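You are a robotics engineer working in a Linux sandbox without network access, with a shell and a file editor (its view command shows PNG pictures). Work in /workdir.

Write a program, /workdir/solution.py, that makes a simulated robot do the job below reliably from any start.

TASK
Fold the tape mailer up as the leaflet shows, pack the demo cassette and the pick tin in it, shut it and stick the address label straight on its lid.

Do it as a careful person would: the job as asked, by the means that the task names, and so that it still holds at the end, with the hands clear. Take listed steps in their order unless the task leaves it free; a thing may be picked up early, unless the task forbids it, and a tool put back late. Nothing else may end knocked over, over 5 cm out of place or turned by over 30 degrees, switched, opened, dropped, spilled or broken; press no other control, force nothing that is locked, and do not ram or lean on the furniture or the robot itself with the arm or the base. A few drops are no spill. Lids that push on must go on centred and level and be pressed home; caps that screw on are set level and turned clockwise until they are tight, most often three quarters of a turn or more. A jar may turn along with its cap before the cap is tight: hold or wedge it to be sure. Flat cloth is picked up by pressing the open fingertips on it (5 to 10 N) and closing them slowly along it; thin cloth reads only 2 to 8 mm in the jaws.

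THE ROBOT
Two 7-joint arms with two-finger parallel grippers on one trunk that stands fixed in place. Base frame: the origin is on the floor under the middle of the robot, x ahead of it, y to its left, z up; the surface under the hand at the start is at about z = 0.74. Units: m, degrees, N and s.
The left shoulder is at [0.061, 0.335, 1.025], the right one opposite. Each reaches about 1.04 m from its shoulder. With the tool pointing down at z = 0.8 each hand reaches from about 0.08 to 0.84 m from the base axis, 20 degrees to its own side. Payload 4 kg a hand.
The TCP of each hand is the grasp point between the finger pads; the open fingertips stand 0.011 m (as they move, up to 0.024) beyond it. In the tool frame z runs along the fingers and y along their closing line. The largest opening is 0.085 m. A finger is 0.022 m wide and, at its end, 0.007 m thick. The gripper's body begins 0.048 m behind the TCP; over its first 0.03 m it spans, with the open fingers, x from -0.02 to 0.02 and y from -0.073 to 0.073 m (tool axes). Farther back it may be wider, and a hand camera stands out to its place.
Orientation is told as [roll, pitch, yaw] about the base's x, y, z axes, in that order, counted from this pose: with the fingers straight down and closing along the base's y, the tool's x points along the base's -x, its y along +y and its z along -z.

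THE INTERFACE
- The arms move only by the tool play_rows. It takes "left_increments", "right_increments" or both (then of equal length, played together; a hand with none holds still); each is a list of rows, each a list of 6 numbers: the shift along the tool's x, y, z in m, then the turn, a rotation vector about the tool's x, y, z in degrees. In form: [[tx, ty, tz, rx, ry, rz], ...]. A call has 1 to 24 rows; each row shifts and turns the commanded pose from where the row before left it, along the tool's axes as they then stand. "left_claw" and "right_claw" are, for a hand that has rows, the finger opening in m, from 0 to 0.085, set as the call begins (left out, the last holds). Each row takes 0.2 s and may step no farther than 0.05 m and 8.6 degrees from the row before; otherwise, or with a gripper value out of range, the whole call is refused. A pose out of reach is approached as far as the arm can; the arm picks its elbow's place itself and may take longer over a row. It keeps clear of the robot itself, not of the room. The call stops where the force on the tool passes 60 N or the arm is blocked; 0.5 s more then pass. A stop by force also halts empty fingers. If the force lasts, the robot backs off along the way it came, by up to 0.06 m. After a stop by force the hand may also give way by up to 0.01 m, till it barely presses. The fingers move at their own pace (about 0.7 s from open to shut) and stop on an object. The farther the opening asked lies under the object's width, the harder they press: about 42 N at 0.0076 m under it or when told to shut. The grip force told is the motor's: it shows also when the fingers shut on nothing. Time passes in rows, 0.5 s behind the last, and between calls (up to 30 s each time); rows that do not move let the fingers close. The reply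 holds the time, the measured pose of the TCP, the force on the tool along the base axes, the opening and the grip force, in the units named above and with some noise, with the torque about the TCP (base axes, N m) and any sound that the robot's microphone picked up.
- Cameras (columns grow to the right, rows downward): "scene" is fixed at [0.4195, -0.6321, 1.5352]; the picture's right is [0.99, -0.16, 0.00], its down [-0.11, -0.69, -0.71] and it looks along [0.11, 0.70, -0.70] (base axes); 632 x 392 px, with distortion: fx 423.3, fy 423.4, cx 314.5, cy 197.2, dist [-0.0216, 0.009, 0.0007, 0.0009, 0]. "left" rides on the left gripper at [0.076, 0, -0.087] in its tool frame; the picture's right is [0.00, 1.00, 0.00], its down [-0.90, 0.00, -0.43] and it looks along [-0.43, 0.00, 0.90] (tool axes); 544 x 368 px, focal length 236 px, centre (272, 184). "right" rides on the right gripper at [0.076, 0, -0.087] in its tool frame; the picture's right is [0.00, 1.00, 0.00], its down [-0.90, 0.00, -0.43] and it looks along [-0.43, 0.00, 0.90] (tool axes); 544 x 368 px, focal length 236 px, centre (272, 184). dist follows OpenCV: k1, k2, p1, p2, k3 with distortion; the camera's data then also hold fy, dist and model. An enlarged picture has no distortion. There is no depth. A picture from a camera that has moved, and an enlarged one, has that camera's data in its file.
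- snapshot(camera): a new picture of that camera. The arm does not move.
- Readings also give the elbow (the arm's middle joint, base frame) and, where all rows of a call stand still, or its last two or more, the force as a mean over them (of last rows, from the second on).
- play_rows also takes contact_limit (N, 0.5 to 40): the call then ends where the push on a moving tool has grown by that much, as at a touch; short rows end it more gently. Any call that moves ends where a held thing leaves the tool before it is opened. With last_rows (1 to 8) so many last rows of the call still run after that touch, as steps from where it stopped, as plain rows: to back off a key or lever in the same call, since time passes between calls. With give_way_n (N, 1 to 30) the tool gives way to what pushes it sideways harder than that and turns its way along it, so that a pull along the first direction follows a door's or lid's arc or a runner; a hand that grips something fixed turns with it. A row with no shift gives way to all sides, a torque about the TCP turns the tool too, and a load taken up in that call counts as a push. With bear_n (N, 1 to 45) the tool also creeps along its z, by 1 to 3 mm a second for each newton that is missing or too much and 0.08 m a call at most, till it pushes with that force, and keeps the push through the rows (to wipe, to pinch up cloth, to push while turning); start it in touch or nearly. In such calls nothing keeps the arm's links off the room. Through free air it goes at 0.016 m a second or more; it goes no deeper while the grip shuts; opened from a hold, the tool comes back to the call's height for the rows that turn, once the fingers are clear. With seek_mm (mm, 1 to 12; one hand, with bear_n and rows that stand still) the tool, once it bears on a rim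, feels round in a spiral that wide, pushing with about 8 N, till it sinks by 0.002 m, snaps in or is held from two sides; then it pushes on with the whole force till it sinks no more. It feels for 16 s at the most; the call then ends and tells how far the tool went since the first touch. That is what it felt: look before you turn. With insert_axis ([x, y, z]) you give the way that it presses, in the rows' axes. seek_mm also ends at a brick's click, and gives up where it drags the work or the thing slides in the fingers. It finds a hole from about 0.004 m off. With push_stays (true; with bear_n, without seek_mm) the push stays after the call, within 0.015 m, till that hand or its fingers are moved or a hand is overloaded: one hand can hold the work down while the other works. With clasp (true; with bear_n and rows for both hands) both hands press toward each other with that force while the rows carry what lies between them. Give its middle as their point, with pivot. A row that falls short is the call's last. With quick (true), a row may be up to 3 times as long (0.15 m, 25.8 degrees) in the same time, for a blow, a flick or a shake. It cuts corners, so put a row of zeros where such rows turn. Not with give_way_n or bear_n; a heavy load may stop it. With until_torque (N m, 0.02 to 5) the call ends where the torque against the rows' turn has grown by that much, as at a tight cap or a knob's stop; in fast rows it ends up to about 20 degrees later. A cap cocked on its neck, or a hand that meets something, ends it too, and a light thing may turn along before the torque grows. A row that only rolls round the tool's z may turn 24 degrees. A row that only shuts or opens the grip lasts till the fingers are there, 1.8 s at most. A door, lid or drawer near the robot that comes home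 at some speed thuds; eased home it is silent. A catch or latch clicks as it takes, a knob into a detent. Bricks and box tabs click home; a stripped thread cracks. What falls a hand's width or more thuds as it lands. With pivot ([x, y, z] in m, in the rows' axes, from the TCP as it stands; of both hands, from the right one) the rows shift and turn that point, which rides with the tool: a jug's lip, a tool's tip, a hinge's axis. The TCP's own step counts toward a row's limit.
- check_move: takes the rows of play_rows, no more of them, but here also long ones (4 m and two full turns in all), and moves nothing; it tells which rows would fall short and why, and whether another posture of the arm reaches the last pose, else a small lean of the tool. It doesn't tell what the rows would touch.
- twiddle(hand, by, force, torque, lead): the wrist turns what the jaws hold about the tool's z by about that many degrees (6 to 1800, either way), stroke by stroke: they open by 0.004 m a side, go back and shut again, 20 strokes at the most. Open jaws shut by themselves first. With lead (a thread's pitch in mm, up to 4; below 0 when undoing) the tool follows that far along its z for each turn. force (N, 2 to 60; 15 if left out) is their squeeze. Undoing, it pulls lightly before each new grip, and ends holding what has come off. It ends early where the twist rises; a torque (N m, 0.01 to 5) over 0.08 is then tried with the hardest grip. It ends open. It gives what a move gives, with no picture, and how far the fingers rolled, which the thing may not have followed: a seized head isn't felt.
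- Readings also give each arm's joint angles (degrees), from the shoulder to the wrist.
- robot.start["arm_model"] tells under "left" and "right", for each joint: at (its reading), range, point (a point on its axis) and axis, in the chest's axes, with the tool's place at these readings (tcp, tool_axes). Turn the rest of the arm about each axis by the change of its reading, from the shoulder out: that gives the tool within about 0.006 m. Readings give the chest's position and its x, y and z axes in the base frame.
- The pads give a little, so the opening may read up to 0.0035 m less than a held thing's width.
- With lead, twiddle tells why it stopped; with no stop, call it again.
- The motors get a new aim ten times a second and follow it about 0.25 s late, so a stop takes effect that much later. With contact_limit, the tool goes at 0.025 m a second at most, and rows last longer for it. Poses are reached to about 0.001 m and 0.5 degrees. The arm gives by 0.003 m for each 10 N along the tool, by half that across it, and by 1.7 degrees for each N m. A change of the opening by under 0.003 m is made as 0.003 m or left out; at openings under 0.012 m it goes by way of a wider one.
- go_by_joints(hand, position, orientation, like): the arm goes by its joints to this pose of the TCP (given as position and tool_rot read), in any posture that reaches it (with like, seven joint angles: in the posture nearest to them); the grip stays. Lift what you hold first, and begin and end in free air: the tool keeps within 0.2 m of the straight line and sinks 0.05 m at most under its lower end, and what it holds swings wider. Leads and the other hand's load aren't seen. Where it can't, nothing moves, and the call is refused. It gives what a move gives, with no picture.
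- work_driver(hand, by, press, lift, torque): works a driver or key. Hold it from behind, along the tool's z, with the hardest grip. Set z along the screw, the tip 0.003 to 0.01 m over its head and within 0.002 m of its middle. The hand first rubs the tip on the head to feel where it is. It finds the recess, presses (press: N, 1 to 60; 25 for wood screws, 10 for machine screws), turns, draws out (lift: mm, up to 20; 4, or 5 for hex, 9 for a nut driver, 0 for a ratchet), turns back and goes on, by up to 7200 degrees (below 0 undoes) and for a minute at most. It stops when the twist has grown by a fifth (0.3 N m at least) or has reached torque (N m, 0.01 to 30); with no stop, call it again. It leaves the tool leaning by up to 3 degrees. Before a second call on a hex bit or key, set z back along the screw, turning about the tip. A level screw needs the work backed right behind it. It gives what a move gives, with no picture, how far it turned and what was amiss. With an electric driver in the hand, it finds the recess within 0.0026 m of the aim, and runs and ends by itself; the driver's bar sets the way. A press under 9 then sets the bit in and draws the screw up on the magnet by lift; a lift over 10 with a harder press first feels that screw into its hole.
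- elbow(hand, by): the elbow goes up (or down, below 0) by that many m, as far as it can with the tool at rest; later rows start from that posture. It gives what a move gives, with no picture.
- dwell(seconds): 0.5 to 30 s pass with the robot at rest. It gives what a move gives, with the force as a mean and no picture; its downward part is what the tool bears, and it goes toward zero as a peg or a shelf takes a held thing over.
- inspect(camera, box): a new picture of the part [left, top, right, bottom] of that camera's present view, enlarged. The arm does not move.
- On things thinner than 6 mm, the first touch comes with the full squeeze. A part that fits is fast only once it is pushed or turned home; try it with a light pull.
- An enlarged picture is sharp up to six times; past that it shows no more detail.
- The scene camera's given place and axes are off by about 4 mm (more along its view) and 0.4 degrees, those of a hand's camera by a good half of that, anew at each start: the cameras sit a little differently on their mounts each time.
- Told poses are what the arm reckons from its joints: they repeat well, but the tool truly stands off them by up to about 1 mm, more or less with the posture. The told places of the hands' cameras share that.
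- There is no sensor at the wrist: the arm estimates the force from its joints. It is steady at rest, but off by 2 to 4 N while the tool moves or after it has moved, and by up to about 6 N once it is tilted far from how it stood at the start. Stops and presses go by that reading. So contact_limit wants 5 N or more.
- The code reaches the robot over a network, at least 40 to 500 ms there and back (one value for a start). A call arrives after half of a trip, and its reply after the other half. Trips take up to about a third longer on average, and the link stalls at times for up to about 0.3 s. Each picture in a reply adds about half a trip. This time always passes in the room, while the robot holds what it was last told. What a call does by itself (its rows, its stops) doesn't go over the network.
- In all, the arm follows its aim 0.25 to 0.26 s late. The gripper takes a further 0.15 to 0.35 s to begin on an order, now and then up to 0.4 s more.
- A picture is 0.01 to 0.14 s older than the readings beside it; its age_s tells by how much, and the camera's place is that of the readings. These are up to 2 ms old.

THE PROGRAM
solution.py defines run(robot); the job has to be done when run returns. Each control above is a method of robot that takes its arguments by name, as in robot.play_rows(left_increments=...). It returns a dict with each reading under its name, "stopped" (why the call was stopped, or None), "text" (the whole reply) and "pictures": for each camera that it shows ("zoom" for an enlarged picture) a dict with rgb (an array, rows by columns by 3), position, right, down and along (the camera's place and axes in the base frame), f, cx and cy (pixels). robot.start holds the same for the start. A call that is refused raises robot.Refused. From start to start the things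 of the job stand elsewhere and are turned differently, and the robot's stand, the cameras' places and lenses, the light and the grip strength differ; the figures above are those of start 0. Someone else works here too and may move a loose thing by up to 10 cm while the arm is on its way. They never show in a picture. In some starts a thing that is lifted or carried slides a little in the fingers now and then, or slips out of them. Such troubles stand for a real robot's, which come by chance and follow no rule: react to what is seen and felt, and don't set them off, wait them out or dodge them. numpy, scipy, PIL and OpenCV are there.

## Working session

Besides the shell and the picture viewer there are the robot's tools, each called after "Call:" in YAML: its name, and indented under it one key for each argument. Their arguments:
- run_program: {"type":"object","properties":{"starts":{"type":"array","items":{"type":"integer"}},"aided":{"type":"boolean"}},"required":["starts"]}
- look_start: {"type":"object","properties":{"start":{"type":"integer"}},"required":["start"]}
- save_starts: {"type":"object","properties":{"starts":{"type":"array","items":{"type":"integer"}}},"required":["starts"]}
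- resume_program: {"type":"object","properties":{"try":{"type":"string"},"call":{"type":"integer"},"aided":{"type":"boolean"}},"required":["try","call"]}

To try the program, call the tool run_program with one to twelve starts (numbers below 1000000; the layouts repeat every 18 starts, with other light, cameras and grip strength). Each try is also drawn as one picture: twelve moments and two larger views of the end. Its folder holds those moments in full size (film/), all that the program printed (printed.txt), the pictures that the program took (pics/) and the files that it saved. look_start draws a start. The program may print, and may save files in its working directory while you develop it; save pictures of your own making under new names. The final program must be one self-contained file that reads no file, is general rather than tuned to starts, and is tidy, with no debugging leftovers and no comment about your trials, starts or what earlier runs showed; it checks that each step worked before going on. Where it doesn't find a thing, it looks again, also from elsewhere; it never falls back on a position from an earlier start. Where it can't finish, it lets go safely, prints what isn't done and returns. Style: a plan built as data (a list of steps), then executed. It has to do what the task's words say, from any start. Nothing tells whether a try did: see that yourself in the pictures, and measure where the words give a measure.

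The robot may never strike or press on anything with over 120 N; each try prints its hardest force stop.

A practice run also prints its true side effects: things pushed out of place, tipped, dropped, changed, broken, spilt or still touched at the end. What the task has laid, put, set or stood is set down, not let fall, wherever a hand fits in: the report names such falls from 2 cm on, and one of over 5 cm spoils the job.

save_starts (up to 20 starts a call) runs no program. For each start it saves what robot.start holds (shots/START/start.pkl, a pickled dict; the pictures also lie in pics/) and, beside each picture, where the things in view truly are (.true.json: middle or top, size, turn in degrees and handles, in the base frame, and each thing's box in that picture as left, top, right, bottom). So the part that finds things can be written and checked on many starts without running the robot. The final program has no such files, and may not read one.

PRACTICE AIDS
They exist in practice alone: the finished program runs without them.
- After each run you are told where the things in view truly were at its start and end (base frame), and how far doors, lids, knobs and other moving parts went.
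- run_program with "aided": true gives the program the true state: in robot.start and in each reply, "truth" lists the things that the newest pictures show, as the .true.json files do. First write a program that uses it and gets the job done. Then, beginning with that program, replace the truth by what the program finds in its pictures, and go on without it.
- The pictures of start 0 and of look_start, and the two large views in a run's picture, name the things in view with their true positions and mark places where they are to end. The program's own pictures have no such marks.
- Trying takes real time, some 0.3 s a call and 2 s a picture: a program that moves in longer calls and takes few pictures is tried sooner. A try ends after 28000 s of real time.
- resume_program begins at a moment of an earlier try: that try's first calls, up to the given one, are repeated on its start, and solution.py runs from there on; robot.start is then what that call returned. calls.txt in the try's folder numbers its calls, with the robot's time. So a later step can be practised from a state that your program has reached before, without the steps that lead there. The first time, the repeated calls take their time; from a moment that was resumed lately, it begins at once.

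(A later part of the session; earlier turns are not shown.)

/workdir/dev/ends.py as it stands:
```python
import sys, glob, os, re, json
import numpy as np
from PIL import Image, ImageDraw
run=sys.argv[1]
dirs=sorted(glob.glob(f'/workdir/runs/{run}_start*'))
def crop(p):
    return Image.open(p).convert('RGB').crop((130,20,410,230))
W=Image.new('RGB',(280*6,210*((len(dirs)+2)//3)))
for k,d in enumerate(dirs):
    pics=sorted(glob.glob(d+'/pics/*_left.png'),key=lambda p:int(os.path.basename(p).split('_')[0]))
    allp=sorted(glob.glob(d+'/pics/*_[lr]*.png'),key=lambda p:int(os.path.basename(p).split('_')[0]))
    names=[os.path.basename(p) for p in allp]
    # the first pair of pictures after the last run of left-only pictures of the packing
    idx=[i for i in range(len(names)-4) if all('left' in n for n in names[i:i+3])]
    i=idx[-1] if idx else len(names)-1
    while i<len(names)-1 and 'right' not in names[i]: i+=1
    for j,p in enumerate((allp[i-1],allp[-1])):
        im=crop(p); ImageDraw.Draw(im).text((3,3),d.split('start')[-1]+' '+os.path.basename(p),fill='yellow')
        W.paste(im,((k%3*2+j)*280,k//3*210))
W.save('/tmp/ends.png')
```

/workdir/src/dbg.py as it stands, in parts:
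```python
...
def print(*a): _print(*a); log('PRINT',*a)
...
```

```bash
cd /workdir; python3 dev/ends.py 117; cat runs/117_start*/printed.txt | sort | uniq -c
```

```text
     12 The mailer is folded, packed, shut and labelled.
```

View /tmp/ends.png

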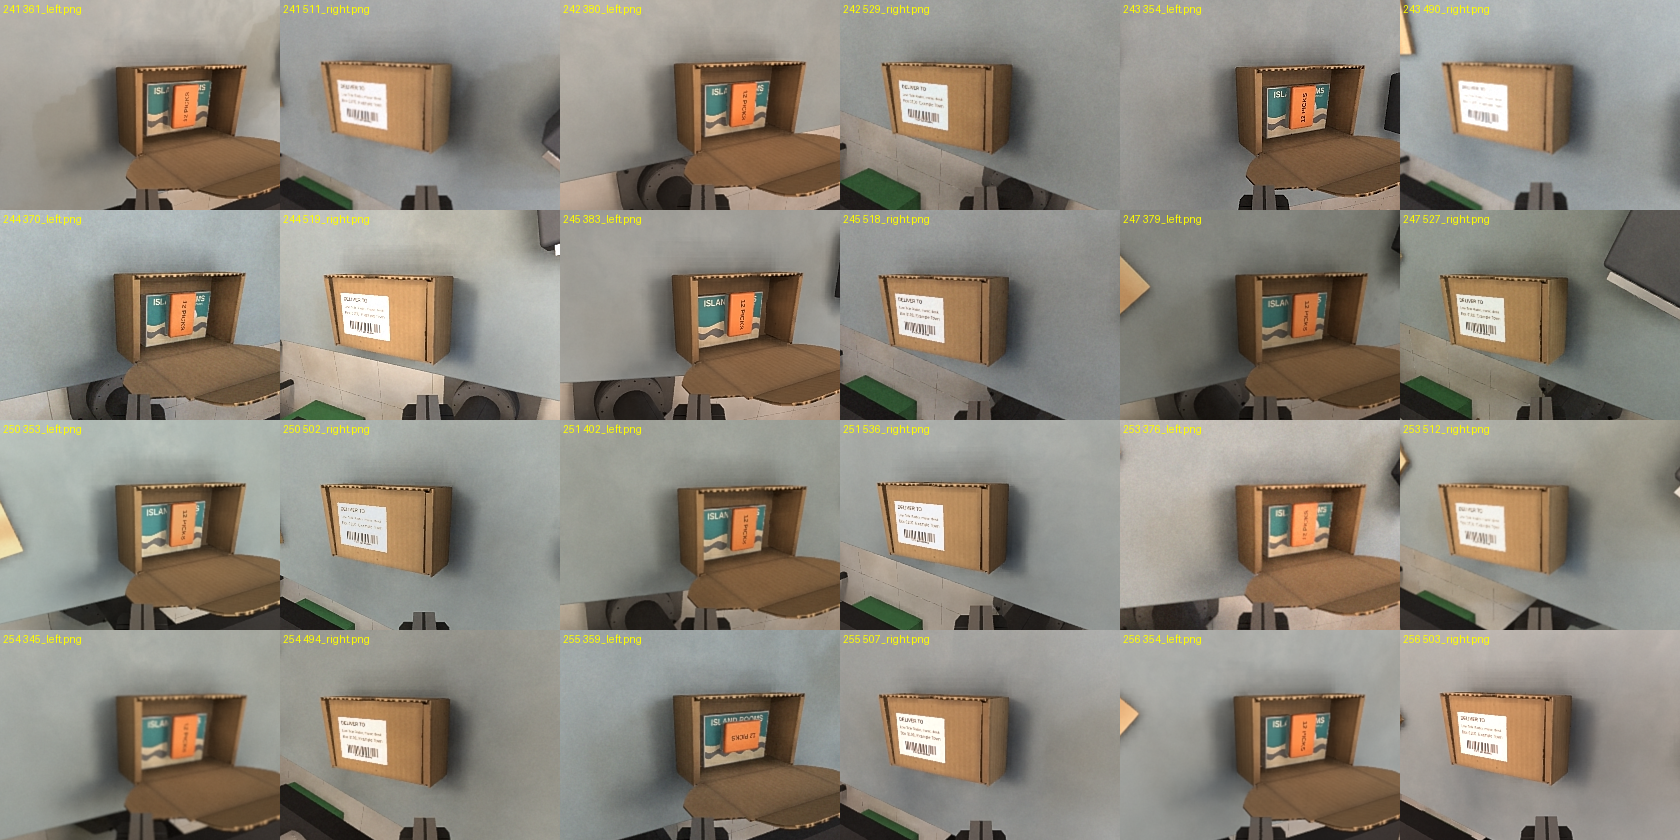

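```bash
cd /workdir; cmp solution.py dev/all_117.py && echo same; python3 -m pyflakes solution.py; grep -n -i "open(\|pickle\|truth\|trial\b\|debug\|start [0-9]\|TODO\|print(" solution.py | cut -c1-170; head -30 solution.py; wc -l solution.py
```

```text
same
460:    def cover(trial):
461:        pieces = mailer_pieces(*unpack(trial))
466:        values = max(trials, key=lambda trial: cover(trial) - 0.3 * abs(trial - values)[place] - 20 * (trial != values)[place])
515:    def misfit(trial, matches):
516:        points, _, normals = mailer_rims(*unpack(trial[:n]))
518:        for view, swell, (chosen, faces, across, edges, _) in zip(views, trial[-len(views):], matches):
519:            mount = trial[n + 6 * hands.index(view.hand):][:6] if hands else None
1877:            print(f'{step.name}: {trouble}')
1892:            print(f'Gave up ({trouble}). Not done:', '; '.join(left.name for left in PLAN[k:]))
1895:    print(f'Not done, for it sprang open again: {", ".join(sprung)}' if sprung else 'The mailer is folded, packed, shut and labelled.')
"""Fold the tape mailer, pack it, shut it and stick the label on.

Lengths are in mm and angles in degrees. The mailer's frame lies on the table under the middle of
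its base, with y toward the lid. Every motion is written in that frame (or in the frame of the thing
that is picked up), rehearsed to find a spot on the table where it is in reach and clear of
everything, played, and then checked with the hands' cameras. The plan is the list PLAN at the end.
"""
import contextlib
import itertools
import re
from collections import namedtuple
from functools import lru_cache, partial

import cv2
import numpy as np
from scipy import ndimage, optimize, sparse, spatial
from scipy.spatial.transform import Rotation

X, Y, Z = np.eye(3)
SIDE = {'left': 1, 'right': -1}
OTHER = {'left': 'right', 'right': 'left'}
SHOULDER = {hand: np.array([61.0, 335.0 * s, 1025.0]) for hand, s in SIDE.items()}
WRIST = 309.0                    # from the TCP back to the middle of the wrist
REACH = (265.0, 730.0)           # from the shoulder to the middle of the wrist
TWIST = 150.0                    # of the camera, from the line shoulder to hand
TABLE_HEIGHT = 740.0             # nominal; measured at the start


class Failed(Exception):
    """A step did not do what it should."""
1895 solution.py
python3.13: No module named pyflakes
```

Call:
run_program:
  starts: [257,258,264,266,267,270]
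  aided: false

```text
start 257: the program ran to its end; ended at 737 s after 485 calls; force stops 0; side effects: none; picture: runs/118_start257/film.png
truly, at the start (base frame, m): tape mailer middle [0.489, 0.198, 0.741], turned -128.0 degrees; demo cassette middle [0.524, 0.427, 0.786], turned -116.0 degrees; tape mailer inside top [0.492, 0.196, 0.743], turned -128.0 degrees; pick tin middle [0.461, 0.457, 0.76], turned -116.0 degrees; address label middle [0.522, -0.27, 0.816], turned -59.0 degrees; order board middle [0.497, 0.44, 0.751], turned -116.0 degrees; tape mailer left front ear middle [0.493, 0.324, 0.741], turned to -0.0 degrees (shut 90.0, open 0.0); tape mailer right inner wall middle [0.383, 0.063, 0.741], turned to -0.0 degrees (shut 90.0, open 0.0); tape mailer right wall top middle [0.401, 0.087, 0.741], turned to -0.0 degrees (shut 90.0, open 0.0); tape mailer left inner wall middle [0.596, 0.333, 0.741], turned to -0.0 degrees (shut 90.0, open 0.0); tape mailer left wall top middle [0.577, 0.31, 0.741], turned to -0.0 degrees (shut 90.0, open 0.0); tape mailer right outer wall middle [0.42, 0.111, 0.741], turned to -0.0 degrees (shut 90.0, open 0.0); tape mailer right back ear middle [0.485, 0.072, 0.741], turned to 0.0 degrees (shut 90.0, open 0.0); tape mailer left outer wall middle [0.558, 0.285, 0.741], turned to -0.0 degrees (shut 90.0, open 0.0); tape mailer front wall middle [0.429, 0.245, 0.741], turned to 0.0 degrees (shut 90.0, open 0.0); tape mailer right front ear middle [0.368, 0.165, 0.741], turned to -0.0 degrees (shut 90.0, open 0.0)
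truly, at the end (base frame, m): address label middle [0.505, 0.068, 0.796], turned -83.0 degrees; tape mailer left wall top middle [0.519, -0.03, 0.796], turned to 93.0 degrees (shut 90.0, open 0.0); tape mailer right wall top middle [0.495, 0.129, 0.796], turned to 90.9 degrees (shut 90.0, open 0.0); tape mailer left lid wing middle [0.517, -0.022, 0.774], turned to 88.9 degrees (shut 90.0, open 0.0); tape mailer left outer wall middle [0.519, -0.033, 0.769], turned to 89.5 degrees (shut 90.0, open 0.0); tape mailer right lid wing middle [0.495, 0.121, 0.774], turned to 88.9 degrees (shut 90.0, open 0.0); tape mailer right outer wall middle [0.495, 0.132, 0.769], turned to 89.5 degrees (shut 90.0, open 0.0); tape mailer left inner wall middle [0.518, -0.026, 0.769], turned to 86.2 degrees (shut 90.0, open 0.0); tape mailer right inner wall middle [0.496, 0.125, 0.77], turned to 88.4 degrees (shut 90.0, open 0.0); label feeder middle [0.569, -0.241, 0.777], turned -59.0 degrees; tape mailer lid middle [0.507, 0.049, 0.794], turned to 91.5 degrees (shut 90.0, open 0.0); tape mailer back wall middle [0.459, 0.042, 0.769], turned to 91.3 degrees (shut 90.0, open 0.0); tape mailer tuck flap middle [0.553, 0.056, 0.768], turned to 88.0 degrees (shut 90.0, open 0.0); tape mailer front wall middle [0.556, 0.057, 0.769], turned to 89.2 degrees (shut 90.0, open 0.0); order board middle [0.497, 0.44, 0.751], turned -116.0 degrees; mailer leaflet middle [0.882, 0.111, 0.873], turned -84.0 degrees
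truly, parts that move: tape mailer left front ear turns from 90 (shut) to 0 (open) degrees: -0 at the start, -27.9 to 159.1 on the way, 89.4 at the end; tape mailer right inner wall turns from 90 (shut) to 0 (open) degrees: -0 at the start, -0 to 136.1 on the way, 88.4 at the end; tape mailer right wall top turns from 90 (shut) to 0 (open) degrees: -0 at the start, -0 to 94.9 on the way, 90.9 at the end; tape mailer left inner wall turns from 90 (shut) to 0 (open) degrees: -0 at the start, -0 to 138.6 on the way, 86.2 at the end; tape mailer left wall top turns from 90 (shut) to 0 (open) degrees: -0 at the start, -0 to 94.4 on the way, 93 at the end; tape mailer right outer wall turns from 90 (shut) to 0 (open) degrees: -0 at the start, -0.2 to 90.5 on the way, 89.5 at the end; tape mailer right back ear turns from 90 (shut) to 0 (open) degrees: 0 at the start, -23 to 151.7 on the way, 89.4 at the end; tape mailer left outer wall turns from 90 (shut) to 0 (open) degrees: -0 at the start, -0.8 to 90.6 on the way, 89.5 at the end
The mailer is folded, packed, shut and labelled.

start 258: the program ran to its end; ended at 676 s after 465 calls; force stops 0; side effects: none; picture: runs/118_start258/film.png
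truly, at the start (base frame, m): tape mailer middle [0.624, 0.094, 0.742], turned -90.0 degrees; demo cassette middle [0.581, 0.36, 0.786], turned -95.0 degrees; tape mailer inside top [0.628, 0.094, 0.743], turned -90.0 degrees; pick tin middle [0.512, 0.366, 0.76], turned -95.0 degrees; address label middle [0.582, -0.218, 0.816], turned -81.0 degrees; order board middle [0.552, 0.363, 0.752], turned -95.0 degrees; tape mailer left inner wall middle [0.625, 0.266, 0.742], turned to 0.0 degrees (shut 90.0, open 0.0); tape mailer right front ear middle [0.548, -0.006, 0.742], turned to 0.0 degrees (shut 90.0, open 0.0); tape mailer left wall top middle [0.625, 0.236, 0.742], turned to -0.0 degrees (shut 90.0, open 0.0); tape mailer left front ear middle [0.549, 0.196, 0.742], turned to -0.0 degrees (shut 90.0, open 0.0); tape mailer left outer wall middle [0.625, 0.205, 0.742], turned to -0.0 degrees (shut 90.0, open 0.0); tape mailer right inner wall middle [0.622, -0.078, 0.742], turned to 0.0 degrees (shut 90.0, open 0.0); label feeder middle [0.636, -0.209, 0.777], turned -81.0 degrees; tape mailer right wall top middle [0.622, -0.048, 0.742], turned to -0.0 degrees (shut 90.0, open 0.0); tape mailer right outer wall middle [0.623, -0.017, 0.742], turned to -0.0 degrees (shut 90.0, open 0.0); tape mailer front wall middle [0.547, 0.095, 0.742], turned to -0.0 degrees (shut 90.0, open 0.0)
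truly, at the end (base frame, m): address label middle [0.489, 0.065, 0.796], turned -83.0 degrees; tape mailer right wall top middle [0.482, 0.126, 0.796], turned to 93.0 degrees (shut 90.0, open 0.0); tape mailer left wall top middle [0.503, -0.033, 0.796], turned to 92.3 degrees (shut 90.0, open 0.0); tape mailer right lid wing middle [0.482, 0.118, 0.774], turned to 88.9 degrees (shut 90.0, open 0.0); tape mailer right outer wall middle [0.481, 0.129, 0.769], turned to 89.5 degrees (shut 90.0, open 0.0); tape mailer left lid wing middle [0.501, -0.025, 0.774], turned to 88.9 degrees (shut 90.0, open 0.0); tape mailer left outer wall middle [0.503, -0.036, 0.769], turned to 89.5 degrees (shut 90.0, open 0.0); tape mailer right inner wall middle [0.482, 0.122, 0.769], turned to 86.2 degrees (shut 90.0, open 0.0); tape mailer left inner wall middle [0.502, -0.029, 0.77], turned to 86.9 degrees (shut 90.0, open 0.0); tape mailer lid middle [0.492, 0.046, 0.794], turned to 91.5 degrees (shut 90.0, open 0.0); label feeder middle [0.636, -0.209, 0.777], turned -81.0 degrees; tape mailer back wall middle [0.444, 0.04, 0.769], turned to 91.3 degrees (shut 90.0, open 0.0); tape mailer tuck flap middle [0.538, 0.053, 0.768], turned to 88.0 degrees (shut 90.0, open 0.0); tape mailer front wall middle [0.541, 0.053, 0.769], turned to 89.2 degrees (shut 90.0, open 0.0); order board middle [0.55, 0.363, 0.751], turned -95.0 degrees
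truly, parts that move: tape mailer left inner wall turns from 90 (shut) to 0 (open) degrees: 0 at the start, 0 to 136.8 on the way, 86.9 at the end; tape mailer right front ear turns from 90 (shut) to 0 (open) degrees: 0 at the start, -27.9 to 152.6 on the way, 89.4 at the end; tape mailer left wall top turns from 90 (shut) to 0 (open) degrees: -0 at the start, -0 to 93.7 on the way, 92.3 at the end; tape mailer left front ear turns from 90 (shut) to 0 (open) degrees: -0 at the start, -27.9 to 157.8 on the way, 89.4 at the end; tape mailer left outer wall turns from 90 (shut) to 0 (open) degrees: -0 at the start, -0.9 to 90.5 on the way, 89.5 at the end; tape mailer right inner wall turns from 90 (shut) to 0 (open) degrees: 0 at the start, 0 to 135 on the way, 86.2 at the end; tape mailer right wall top turns from 90 (shut) to 0 (open) degrees: -0 at the start, -1.9 to 95 on the way, 93 at the end; tape mailer right outer wall turns from 90 (shut) to 0 (open) degrees: -0 at the start, -0.1 to 90.7 on the way, 89.5 at the end
The mailer is folded, packed, shut and labelled.

start 264: the program ran to its end; ended at 775 s after 480 calls; force stops 0; side effects: none; picture: runs/118_start264/film.png
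truly, at the start (base frame, m): tape mailer middle [0.462, 0.031, 0.741], turned -149.0 degrees; demo cassette middle [0.48, 0.243, 0.786], turned 166.0 degrees; tape mailer inside top [0.464, 0.027, 0.743], turned -149.0 degrees; pick tin middle [0.496, 0.311, 0.76], turned 166.0 degrees; address label middle [0.378, -0.294, 0.816], turned -87.0 degrees; order board middle [0.487, 0.273, 0.751], turned 166.0 degrees; red synthesizer lead middle [0.646, 0.465, 0.75]; tape mailer left front ear middle [0.51, 0.147, 0.741], turned to -0.0 degrees (shut 90.0, open 0.0); tape mailer left inner wall middle [0.609, 0.119, 0.741], turned to -0.0 degrees (shut 90.0, open 0.0); label feeder middle [0.433, -0.291, 0.777], turned -87.0 degrees; tape mailer right lid wing middle [0.462, -0.147, 0.741], turned to 0.0 degrees (shut 90.0, open 0.0); tape mailer left wall top middle [0.583, 0.104, 0.741], turned to -0.0 degrees (shut 90.0, open 0.0); tape mailer right back ear middle [0.414, -0.086, 0.741], turned to 0.0 degrees (shut 90.0, open 0.0); yellow synthesizer lead middle [0.647, 0.523, 0.75]; tape mailer left outer wall middle [0.557, 0.088, 0.741], turned to -0.0 degrees (shut 90.0, open 0.0); tape mailer lid middle [0.54, -0.099, 0.741], turned to -0.0 degrees (shut 90.0, open 0.0)
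truly, at the end (base frame, m): address label middle [0.552, -0.04, 0.796], turned -82.0 degrees; tape mailer left wall top middle [0.567, -0.139, 0.796], turned to 91.2 degrees (shut 90.0, open 0.0); tape mailer right wall top middle [0.543, 0.02, 0.796], turned to 91.0 degrees (shut 90.0, open 0.0); tape mailer left lid wing middle [0.564, -0.131, 0.774], turned to 88.9 degrees (shut 90.0, open 0.0); tape mailer right lid wing middle [0.544, 0.012, 0.774], turned to 88.9 degrees (shut 90.0, open 0.0); tape mailer left outer wall middle [0.567, -0.142, 0.769], turned to 89.5 degrees (shut 90.0, open 0.0); tape mailer right outer wall middle [0.543, 0.023, 0.769], turned to 89.5 degrees (shut 90.0, open 0.0); tape mailer left inner wall middle [0.566, -0.135, 0.77], turned to 88.1 degrees (shut 90.0, open 0.0); tape mailer right inner wall middle [0.544, 0.016, 0.77], turned to 88.3 degrees (shut 90.0, open 0.0); tape mailer lid middle [0.555, -0.059, 0.794], turned to 91.5 degrees (shut 90.0, open 0.0); label feeder middle [0.433, -0.291, 0.777], turned -87.0 degrees; tape mailer back wall middle [0.507, -0.066, 0.769], turned to 91.3 degrees (shut 90.0, open 0.0); tape mailer tuck flap middle [0.601, -0.053, 0.768], turned to 88.0 degrees (shut 90.0, open 0.0); tape mailer front wall middle [0.604, -0.052, 0.769], turned to 89.2 degrees (shut 90.0, open 0.0); order board middle [0.487, 0.273, 0.751], turned 166.0 degrees; mailer leaflet middle [0.841, -0.063, 0.873], turned -99.0 degrees
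truly, parts that move: tape mailer left front ear turns from 90 (shut) to 0 (open) degrees: -0 at the start, -27.2 to 158.5 on the way, 89.4 at the end; tape mailer left inner wall turns from 90 (shut) to 0 (open) degrees: -0 at the start, -0 to 133.2 on the way, 88.1 at the end; tape mailer right lid wing turns from 90 (shut) to 0 (open) degrees: 0 at the start, 0 to 148.7 on the way, 88.9 at the end; tape mailer left wall top turns from 90 (shut) to 0 (open) degrees: -0 at the start, -0 to 93.1 on the way, 91.2 at the end; tape mailer right back ear turns from 90 (shut) to 0 (open) degrees: 0 at the start, -24 to 152.8 on the way, 89.4 at the end; tape mailer left outer wall turns from 90 (shut) to 0 (open) degrees: -0 at the start, -1.7 to 90.6 on the way, 89.5 at the end; tape mailer lid turns from 90 (shut) to 0 (open) degrees: -0 at the start, -4.1 to 91.5 on the way, 91.5 at the end; tape mailer front wall turns from 90 (shut) to 0 (open) degrees: 0 at the start, 0 to 146.1 on the way, 89.2 at the end
The mailer is folded, packed, shut and labelled.

start 266: the program ran to its end; ended at 671 s after 456 calls; force stops 0; side effects: none; picture: runs/118_start266/film.png
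truly, at the start (base frame, m): tape mailer middle [0.546, -0.026, 0.741], turned -103.0 degrees; demo cassette middle [0.598, 0.282, 0.786], turned -115.0 degrees; tape mailer inside top [0.549, -0.027, 0.743], turned -103.0 degrees; pick tin middle [0.535, 0.311, 0.76], turned -115.0 degrees; address label middle [0.517, -0.324, 0.816], turned -104.0 degrees; tape mailer right wall top middle [0.514, -0.164, 0.741], turned to -0.0 degrees (shut 90.0, open 0.0); tape mailer right inner wall middle [0.507, -0.193, 0.741], turned to -0.0 degrees (shut 90.0, open 0.0); tape mailer right outer wall middle [0.521, -0.134, 0.741], turned to -0.0 degrees (shut 90.0, open 0.0); tape mailer right back ear middle [0.596, -0.141, 0.741], turned to 0.0 degrees (shut 90.0, open 0.0); tape mailer right front ear middle [0.45, -0.108, 0.741], turned to -0.0 degrees (shut 90.0, open 0.0); label feeder middle [0.571, -0.337, 0.777], turned -104.0 degrees; tape mailer right lid wing middle [0.673, -0.15, 0.741], turned to 0.0 degrees (shut 90.0, open 0.0); tape mailer back wall middle [0.62, -0.043, 0.741], turned to -0.0 degrees (shut 90.0, open 0.0); tape mailer front wall middle [0.471, -0.009, 0.741], turned to 0.0 degrees (shut 90.0, open 0.0); tape mailer left front ear middle [0.495, 0.089, 0.741], turned to -0.0 degrees (shut 90.0, open 0.0); tape mailer lid middle [0.693, -0.06, 0.741], turned to -0.0 degrees (shut 90.0, open 0.0)
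truly, at the end (base frame, m): address label middle [0.468, -0.009, 0.796], turned -83.0 degrees; tape mailer right wall top middle [0.461, 0.053, 0.796], turned to 92.2 degrees (shut 90.0, open 0.0); tape mailer left wall top middle [0.483, -0.106, 0.796], turned to 92.4 degrees (shut 90.0, open 0.0); tape mailer right lid wing middle [0.461, 0.045, 0.774], turned to 88.9 degrees (shut 90.0, open 0.0); tape mailer right outer wall middle [0.46, 0.056, 0.769], turned to 89.5 degrees (shut 90.0, open 0.0); tape mailer left lid wing middle [0.481, -0.099, 0.774], turned to 88.9 degrees (shut 90.0, open 0.0); tape mailer left outer wall middle [0.483, -0.11, 0.769], turned to 89.5 degrees (shut 90.0, open 0.0); tape mailer right inner wall middle [0.461, 0.049, 0.77], turned to 87.0 degrees (shut 90.0, open 0.0); tape mailer left inner wall middle [0.482, -0.102, 0.77], turned to 86.8 degrees (shut 90.0, open 0.0); tape mailer lid middle [0.471, -0.027, 0.794], turned to 91.5 degrees (shut 90.0, open 0.0); tape mailer back wall middle [0.424, -0.033, 0.769], turned to 91.3 degrees (shut 90.0, open 0.0); label feeder middle [0.571, -0.337, 0.777], turned -104.0 degrees; tape mailer tuck flap middle [0.518, -0.02, 0.768], turned to 88.0 degrees (shut 90.0, open 0.0); tape mailer front wall middle [0.521, -0.02, 0.769], turned to 89.2 degrees (shut 90.0, open 0.0); order board middle [0.571, 0.294, 0.751], turned -115.0 degrees
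truly, parts that move: tape mailer right wall top turns from 90 (shut) to 0 (open) degrees: -0 at the start, -0 to 94.6 on the way, 92.2 at the end; tape mailer right inner wall turns from 90 (shut) to 0 (open) degrees: -0 at the start, -0 to 135.3 on the way, 87 at the end; tape mailer right outer wall turns from 90 (shut) to 0 (open) degrees: -0 at the start, -0.1 to 90.7 on the way, 89.5 at the end; tape mailer right back ear turns from 90 (shut) to 0 (open) degrees: 0 at the start, -23.2 to 153.5 on the way, 89.4 at the end; tape mailer right front ear turns from 90 (shut) to 0 (open) degrees: -0 at the start, -26.2 to 148.8 on the way, 89.4 at the end; tape mailer right lid wing turns from 90 (shut) to 0 (open) degrees: 0 at the start, 0 to 149.9 on the way, 88.9 at the end; tape mailer back wall turns from 90 (shut) to 0 (open) degrees: -0 at the start, -0.1 to 146.5 on the way, 91.3 at the end; tape mailer front wall turns from 90 (shut) to 0 (open) degrees: 0 at the start, 0 to 145.8 on the way, 89.2 at the end
The mailer is folded, packed, shut and labelled.

start 267: the program ran to its end; ended at 737 s after 452 calls; force stops 0; side effects: none; picture: runs/118_start267/film.png
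truly, at the start (base frame, m): tape mailer middle [0.524, 0.007, 0.741], turned -16.0 degrees; demo cassette middle [0.5, 0.369, 0.786], turned 5.0 degrees; tape mailer inside top [0.525, 0.011, 0.743], turned -16.0 degrees; pick tin middle [0.505, 0.299, 0.76], turned 5.0 degrees; address label middle [0.479, -0.347, 0.816], turned -90.0 degrees; tape mailer front wall middle [0.503, -0.066, 0.741], turned to 0.0 degrees (shut 90.0, open 0.0); tape mailer right front ear middle [0.6, -0.093, 0.741], turned to -0.0 degrees (shut 90.0, open 0.0); label feeder middle [0.534, -0.347, 0.777], turned -90.0 degrees; order board middle [0.502, 0.339, 0.751], turned 5.0 degrees; tape mailer left front ear middle [0.406, -0.037, 0.741], turned to -0.0 degrees (shut 90.0, open 0.0); tape mailer right outer wall middle [0.631, -0.024, 0.741], turned to -0.0 degrees (shut 90.0, open 0.0); tape mailer left lid wing middle [0.478, 0.179, 0.741], turned to 0.0 degrees (shut 90.0, open 0.0); tape mailer right wall top middle [0.66, -0.032, 0.741], turned to -0.0 degrees (shut 90.0, open 0.0); tape mailer tuck flap middle [0.586, 0.221, 0.741], turned to -0.0 degrees (shut 90.0, open 0.0); tape mailer right inner wall middle [0.689, -0.041, 0.741], turned to -0.0 degrees (shut 90.0, open 0.0); tape mailer left outer wall middle [0.417, 0.038, 0.741], turned to -0.0 degrees (shut 90.0, open 0.0)
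truly, at the end (base frame, m): address label middle [0.514, 0.006, 0.796], turned -82.0 degrees; tape mailer right wall top middle [0.507, 0.067, 0.796], turned to 93.1 degrees (shut 90.0, open 0.0); tape mailer left wall top middle [0.53, -0.092, 0.796], turned to 91.0 degrees (shut 90.0, open 0.0); tape mailer right lid wing middle [0.507, 0.059, 0.774], turned to 88.9 degrees (shut 90.0, open 0.0); tape mailer right outer wall middle [0.506, 0.07, 0.769], turned to 89.5 degrees (shut 90.0, open 0.0); tape mailer left lid wing middle [0.528, -0.084, 0.774], turned to 88.9 degrees (shut 90.0, open 0.0); tape mailer left outer wall middle [0.531, -0.095, 0.769], turned to 89.5 degrees (shut 90.0, open 0.0); tape mailer right inner wall middle [0.507, 0.063, 0.769], turned to 86.2 degrees (shut 90.0, open 0.0); tape mailer left inner wall middle [0.53, -0.088, 0.77], turned to 88.2 degrees (shut 90.0, open 0.0); tape mailer lid middle [0.518, -0.012, 0.794], turned to 91.5 degrees (shut 90.0, open 0.0); label feeder middle [0.534, -0.347, 0.777], turned -90.0 degrees; tape mailer back wall middle [0.471, -0.019, 0.769], turned to 91.3 degrees (shut 90.0, open 0.0); tape mailer tuck flap middle [0.564, -0.005, 0.768], turned to 88.0 degrees (shut 90.0, open 0.0); tape mailer front wall middle [0.567, -0.005, 0.769], turned to 89.2 degrees (shut 90.0, open 0.0); order board middle [0.502, 0.339, 0.751], turned 5.0 degrees; mailer leaflet middle [0.942, -0.03, 0.873], turned -93.0 degrees
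truly, parts that move: tape mailer front wall turns from 90 (shut) to 0 (open) degrees: 0 at the start, 0 to 145 on the way, 89.2 at the end; tape mailer right front ear turns from 90 (shut) to 0 (open) degrees: -0 at the start, -24 to 150.1 on the way, 89.4 at the end; tape mailer left front ear turns from 90 (shut) to 0 (open) degrees: -0 at the start, -24 to 158.9 on the way, 89.4 at the end; tape mailer right outer wall turns from 90 (shut) to 0 (open) degrees: -0 at the start, -0.2 to 90.6 on the way, 89.5 at the end; tape mailer left lid wing turns from 90 (shut) to 0 (open) degrees: 0 at the start, 0 to 151.7 on the way, 88.9 at the end; tape mailer right wall top turns from 90 (shut) to 0 (open) degrees: -0 at the start, -0 to 94.9 on the way, 93.1 at the end; tape mailer tuck flap turns from 90 (shut) to 0 (open) degrees: -0 at the start, -0 to 114.8 on the way, 88 at the end; tape mailer right inner wall turns from 90 (shut) to 0 (open) degrees: -0 at the start, -0 to 132 on the way, 86.2 at the end
The mailer is folded, packed, shut and labelled.

start 270: the program ran to its end; ended at 657 s after 444 calls; force stops 0; side effects: none; picture: runs/118_start270/film.png
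truly, at the start (base frame, m): tape mailer middle [0.487, 0.148, 0.741], turned -158.0 degrees; demo cassette middle [0.633, 0.389, 0.786], turned -42.0 degrees; tape mailer inside top [0.488, 0.145, 0.743], turned -158.0 degrees; pick tin middle [0.587, 0.337, 0.76], turned -42.0 degrees; address label middle [0.499, -0.251, 0.816], turned -122.0 degrees; tape mailer right lid wing middle [0.458, -0.027, 0.741], turned to 0.0 degrees (shut 90.0, open 0.0); tape mailer right back ear middle [0.421, 0.041, 0.741], turned to 0.0 degrees (shut 90.0, open 0.0); tape mailer right inner wall middle [0.327, 0.084, 0.741], turned to -0.0 degrees (shut 90.0, open 0.0); tape mailer right wall top middle [0.355, 0.095, 0.741], turned to -0.0 degrees (shut 90.0, open 0.0); tape mailer right outer wall middle [0.384, 0.107, 0.741], turned to -0.0 degrees (shut 90.0, open 0.0); tape mailer front wall middle [0.458, 0.219, 0.741], turned to 0.0 degrees (shut 90.0, open 0.0); tape mailer left front ear middle [0.552, 0.256, 0.741], turned to -0.0 degrees (shut 90.0, open 0.0); tape mailer lid middle [0.543, 0.008, 0.741], turned to -0.0 degrees (shut 90.0, open 0.0); tape mailer back wall middle [0.515, 0.077, 0.741], turned to -0.0 degrees (shut 90.0, open 0.0); tape mailer right front ear middle [0.365, 0.18, 0.741], turned to -0.0 degrees (shut 90.0, open 0.0); order board middle [0.613, 0.367, 0.751], turned -42.0 degrees
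truly, at the end (base frame, m): address label middle [0.515, 0.055, 0.796], turned -83.0 degrees; tape mailer right wall top middle [0.508, 0.115, 0.796], turned to 92.3 degrees (shut 90.0, open 0.0); tape mailer left wall top middle [0.531, -0.043, 0.796], turned to 92.8 degrees (shut 90.0, open 0.0); tape mailer right lid wing middle [0.508, 0.107, 0.774], turned to 88.9 degrees (shut 90.0, open 0.0); tape mailer right outer wall middle [0.507, 0.119, 0.769], turned to 89.5 degrees (shut 90.0, open 0.0); tape mailer left lid wing middle [0.529, -0.036, 0.774], turned to 88.9 degrees (shut 90.0, open 0.0); tape mailer left outer wall middle [0.531, -0.047, 0.769], turned to 89.5 degrees (shut 90.0, open 0.0); tape mailer right inner wall middle [0.508, 0.112, 0.77], turned to 86.9 degrees (shut 90.0, open 0.0); tape mailer left inner wall middle [0.53, -0.04, 0.769], turned to 86.4 degrees (shut 90.0, open 0.0); tape mailer lid middle [0.519, 0.036, 0.794], turned to 91.5 degrees (shut 90.0, open 0.0); label feeder middle [0.545, -0.28, 0.777], turned -122.0 degrees; tape mailer back wall middle [0.471, 0.029, 0.769], turned to 91.3 degrees (shut 90.0, open 0.0); tape mailer tuck flap middle [0.565, 0.043, 0.768], turned to 88.0 degrees (shut 90.0, open 0.0); tape mailer front wall middle [0.568, 0.043, 0.769], turned to 89.2 degrees (shut 90.0, open 0.0); order board middle [0.613, 0.367, 0.751], turned -42.0 degrees; mailer leaflet middle [0.914, 0.128, 0.873], turned -77.0 degrees
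truly, parts that move: tape mailer right lid wing turns from 90 (shut) to 0 (open) degrees: 0 at the start, 0 to 149.3 on the way, 88.9 at the end; tape mailer right back ear turns from 90 (shut) to 0 (open) degrees: 0 at the start, -24.5 to 152.4 on the way, 89.4 at the end; tape mailer right inner wall turns from 90 (shut) to 0 (open) degrees: -0 at the start, -0 to 132.2 on the way, 86.9 at the end; tape mailer right wall top turns from 90 (shut) to 0 (open) degrees: -0 at the start, -0 to 95 on the way, 92.3 at the end; tape mailer right outer wall turns from 90 (shut) to 0 (open) degrees: -0 at the start, -0.2 to 90.5 on the way, 89.5 at the end; tape mailer front wall turns from 90 (shut) to 0 (open) degrees: 0 at the start, 0 to 145.7 on the way, 89.2 at the end; tape mailer left front ear turns from 90 (shut) to 0 (open) degrees: -0 at the start, -26 to 159.6 on the way, 89.4 at the end; tape mailer lid turns from 90 (shut) to 0 (open) degrees: -0 at the start, -4 to 91.5 on the way, 91.5 at the end
The mailer is folded, packed, shut and labelled.
```

```bash
cd /workdir; python3 dev/ends.py 118; cmp solution.py dev/all_117.py && echo same; python3 - <<'E'
import math
# label turn against the box's front-to-back axis (back wall -> front wall)
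D={241:(-82,.459,.053,.556,.067),242:(-83,.496,-.031,.593,-.017),243:(-83,.445,.03,.542,.043),244:(-90,.495,.012,.592,.012),245:(-81,.457,.017,.553,.034),247:(-82,.447,-.042,.544,-.028),250:(-82,.458,.03,.555,.045),251:(-84,.458,.028,.555,.04),253:(-82,.422,-.085,.519,-.072),254:(-74,.414,.094,.507,.122),255:(-83,.447,-.092,.544,-.078),256:(-82,.435,-.141,.532,-.127),257:(-83,.459,.042,.556,.057),258:(-83,.444,.04,.541,.053),264:(-82,.507,-.066,.604,-.052),266:(-83,.424,-.033,.521,-.02),267:(-82,.471,-.019,.567,-.005),270:(-83,.471,.029,.568,.043)}
print({k:round(v[0]+90-math.degrees(math.atan2(v[4]-v[2],v[3]-v[1])),1) for k,v in D.items()})
E
```

```text
same
{241: -0.2, 242: -1.2, 243: -0.6, 244: 0.0, 245: -1.0, 247: -0.2, 250: -0.8, 251: -1.1, 253: 0.4, 254: -0.8, 255: -1.2, 256: -0.2, 257: -1.8, 258: -0.6, 264: -0.2, 266: -0.6, 267: -0.3, 270: -1.2}
```

View /tmp/ends.png

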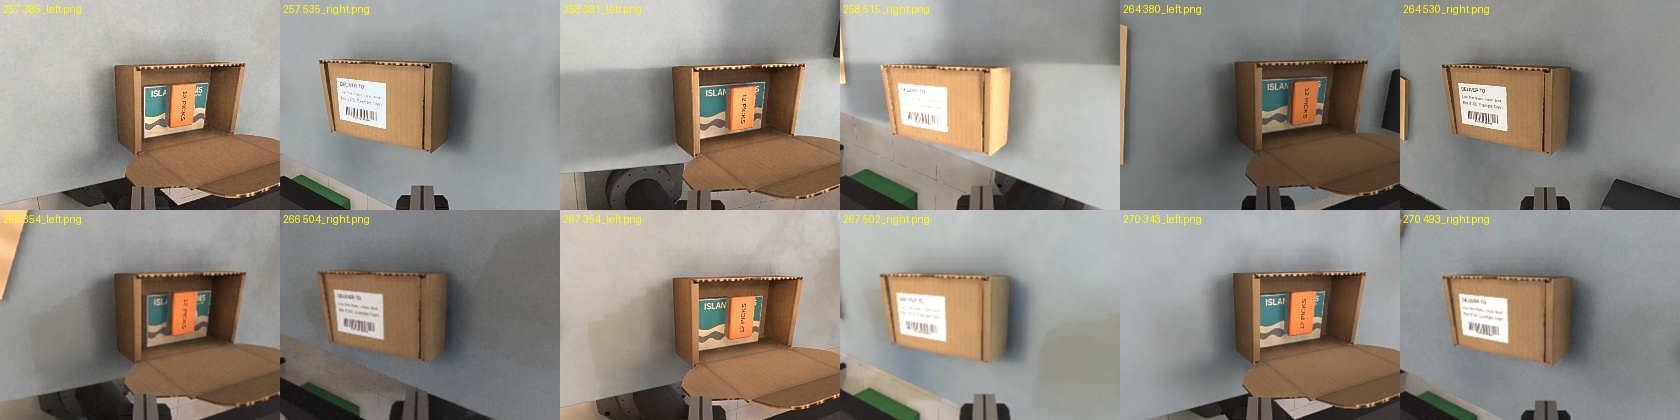

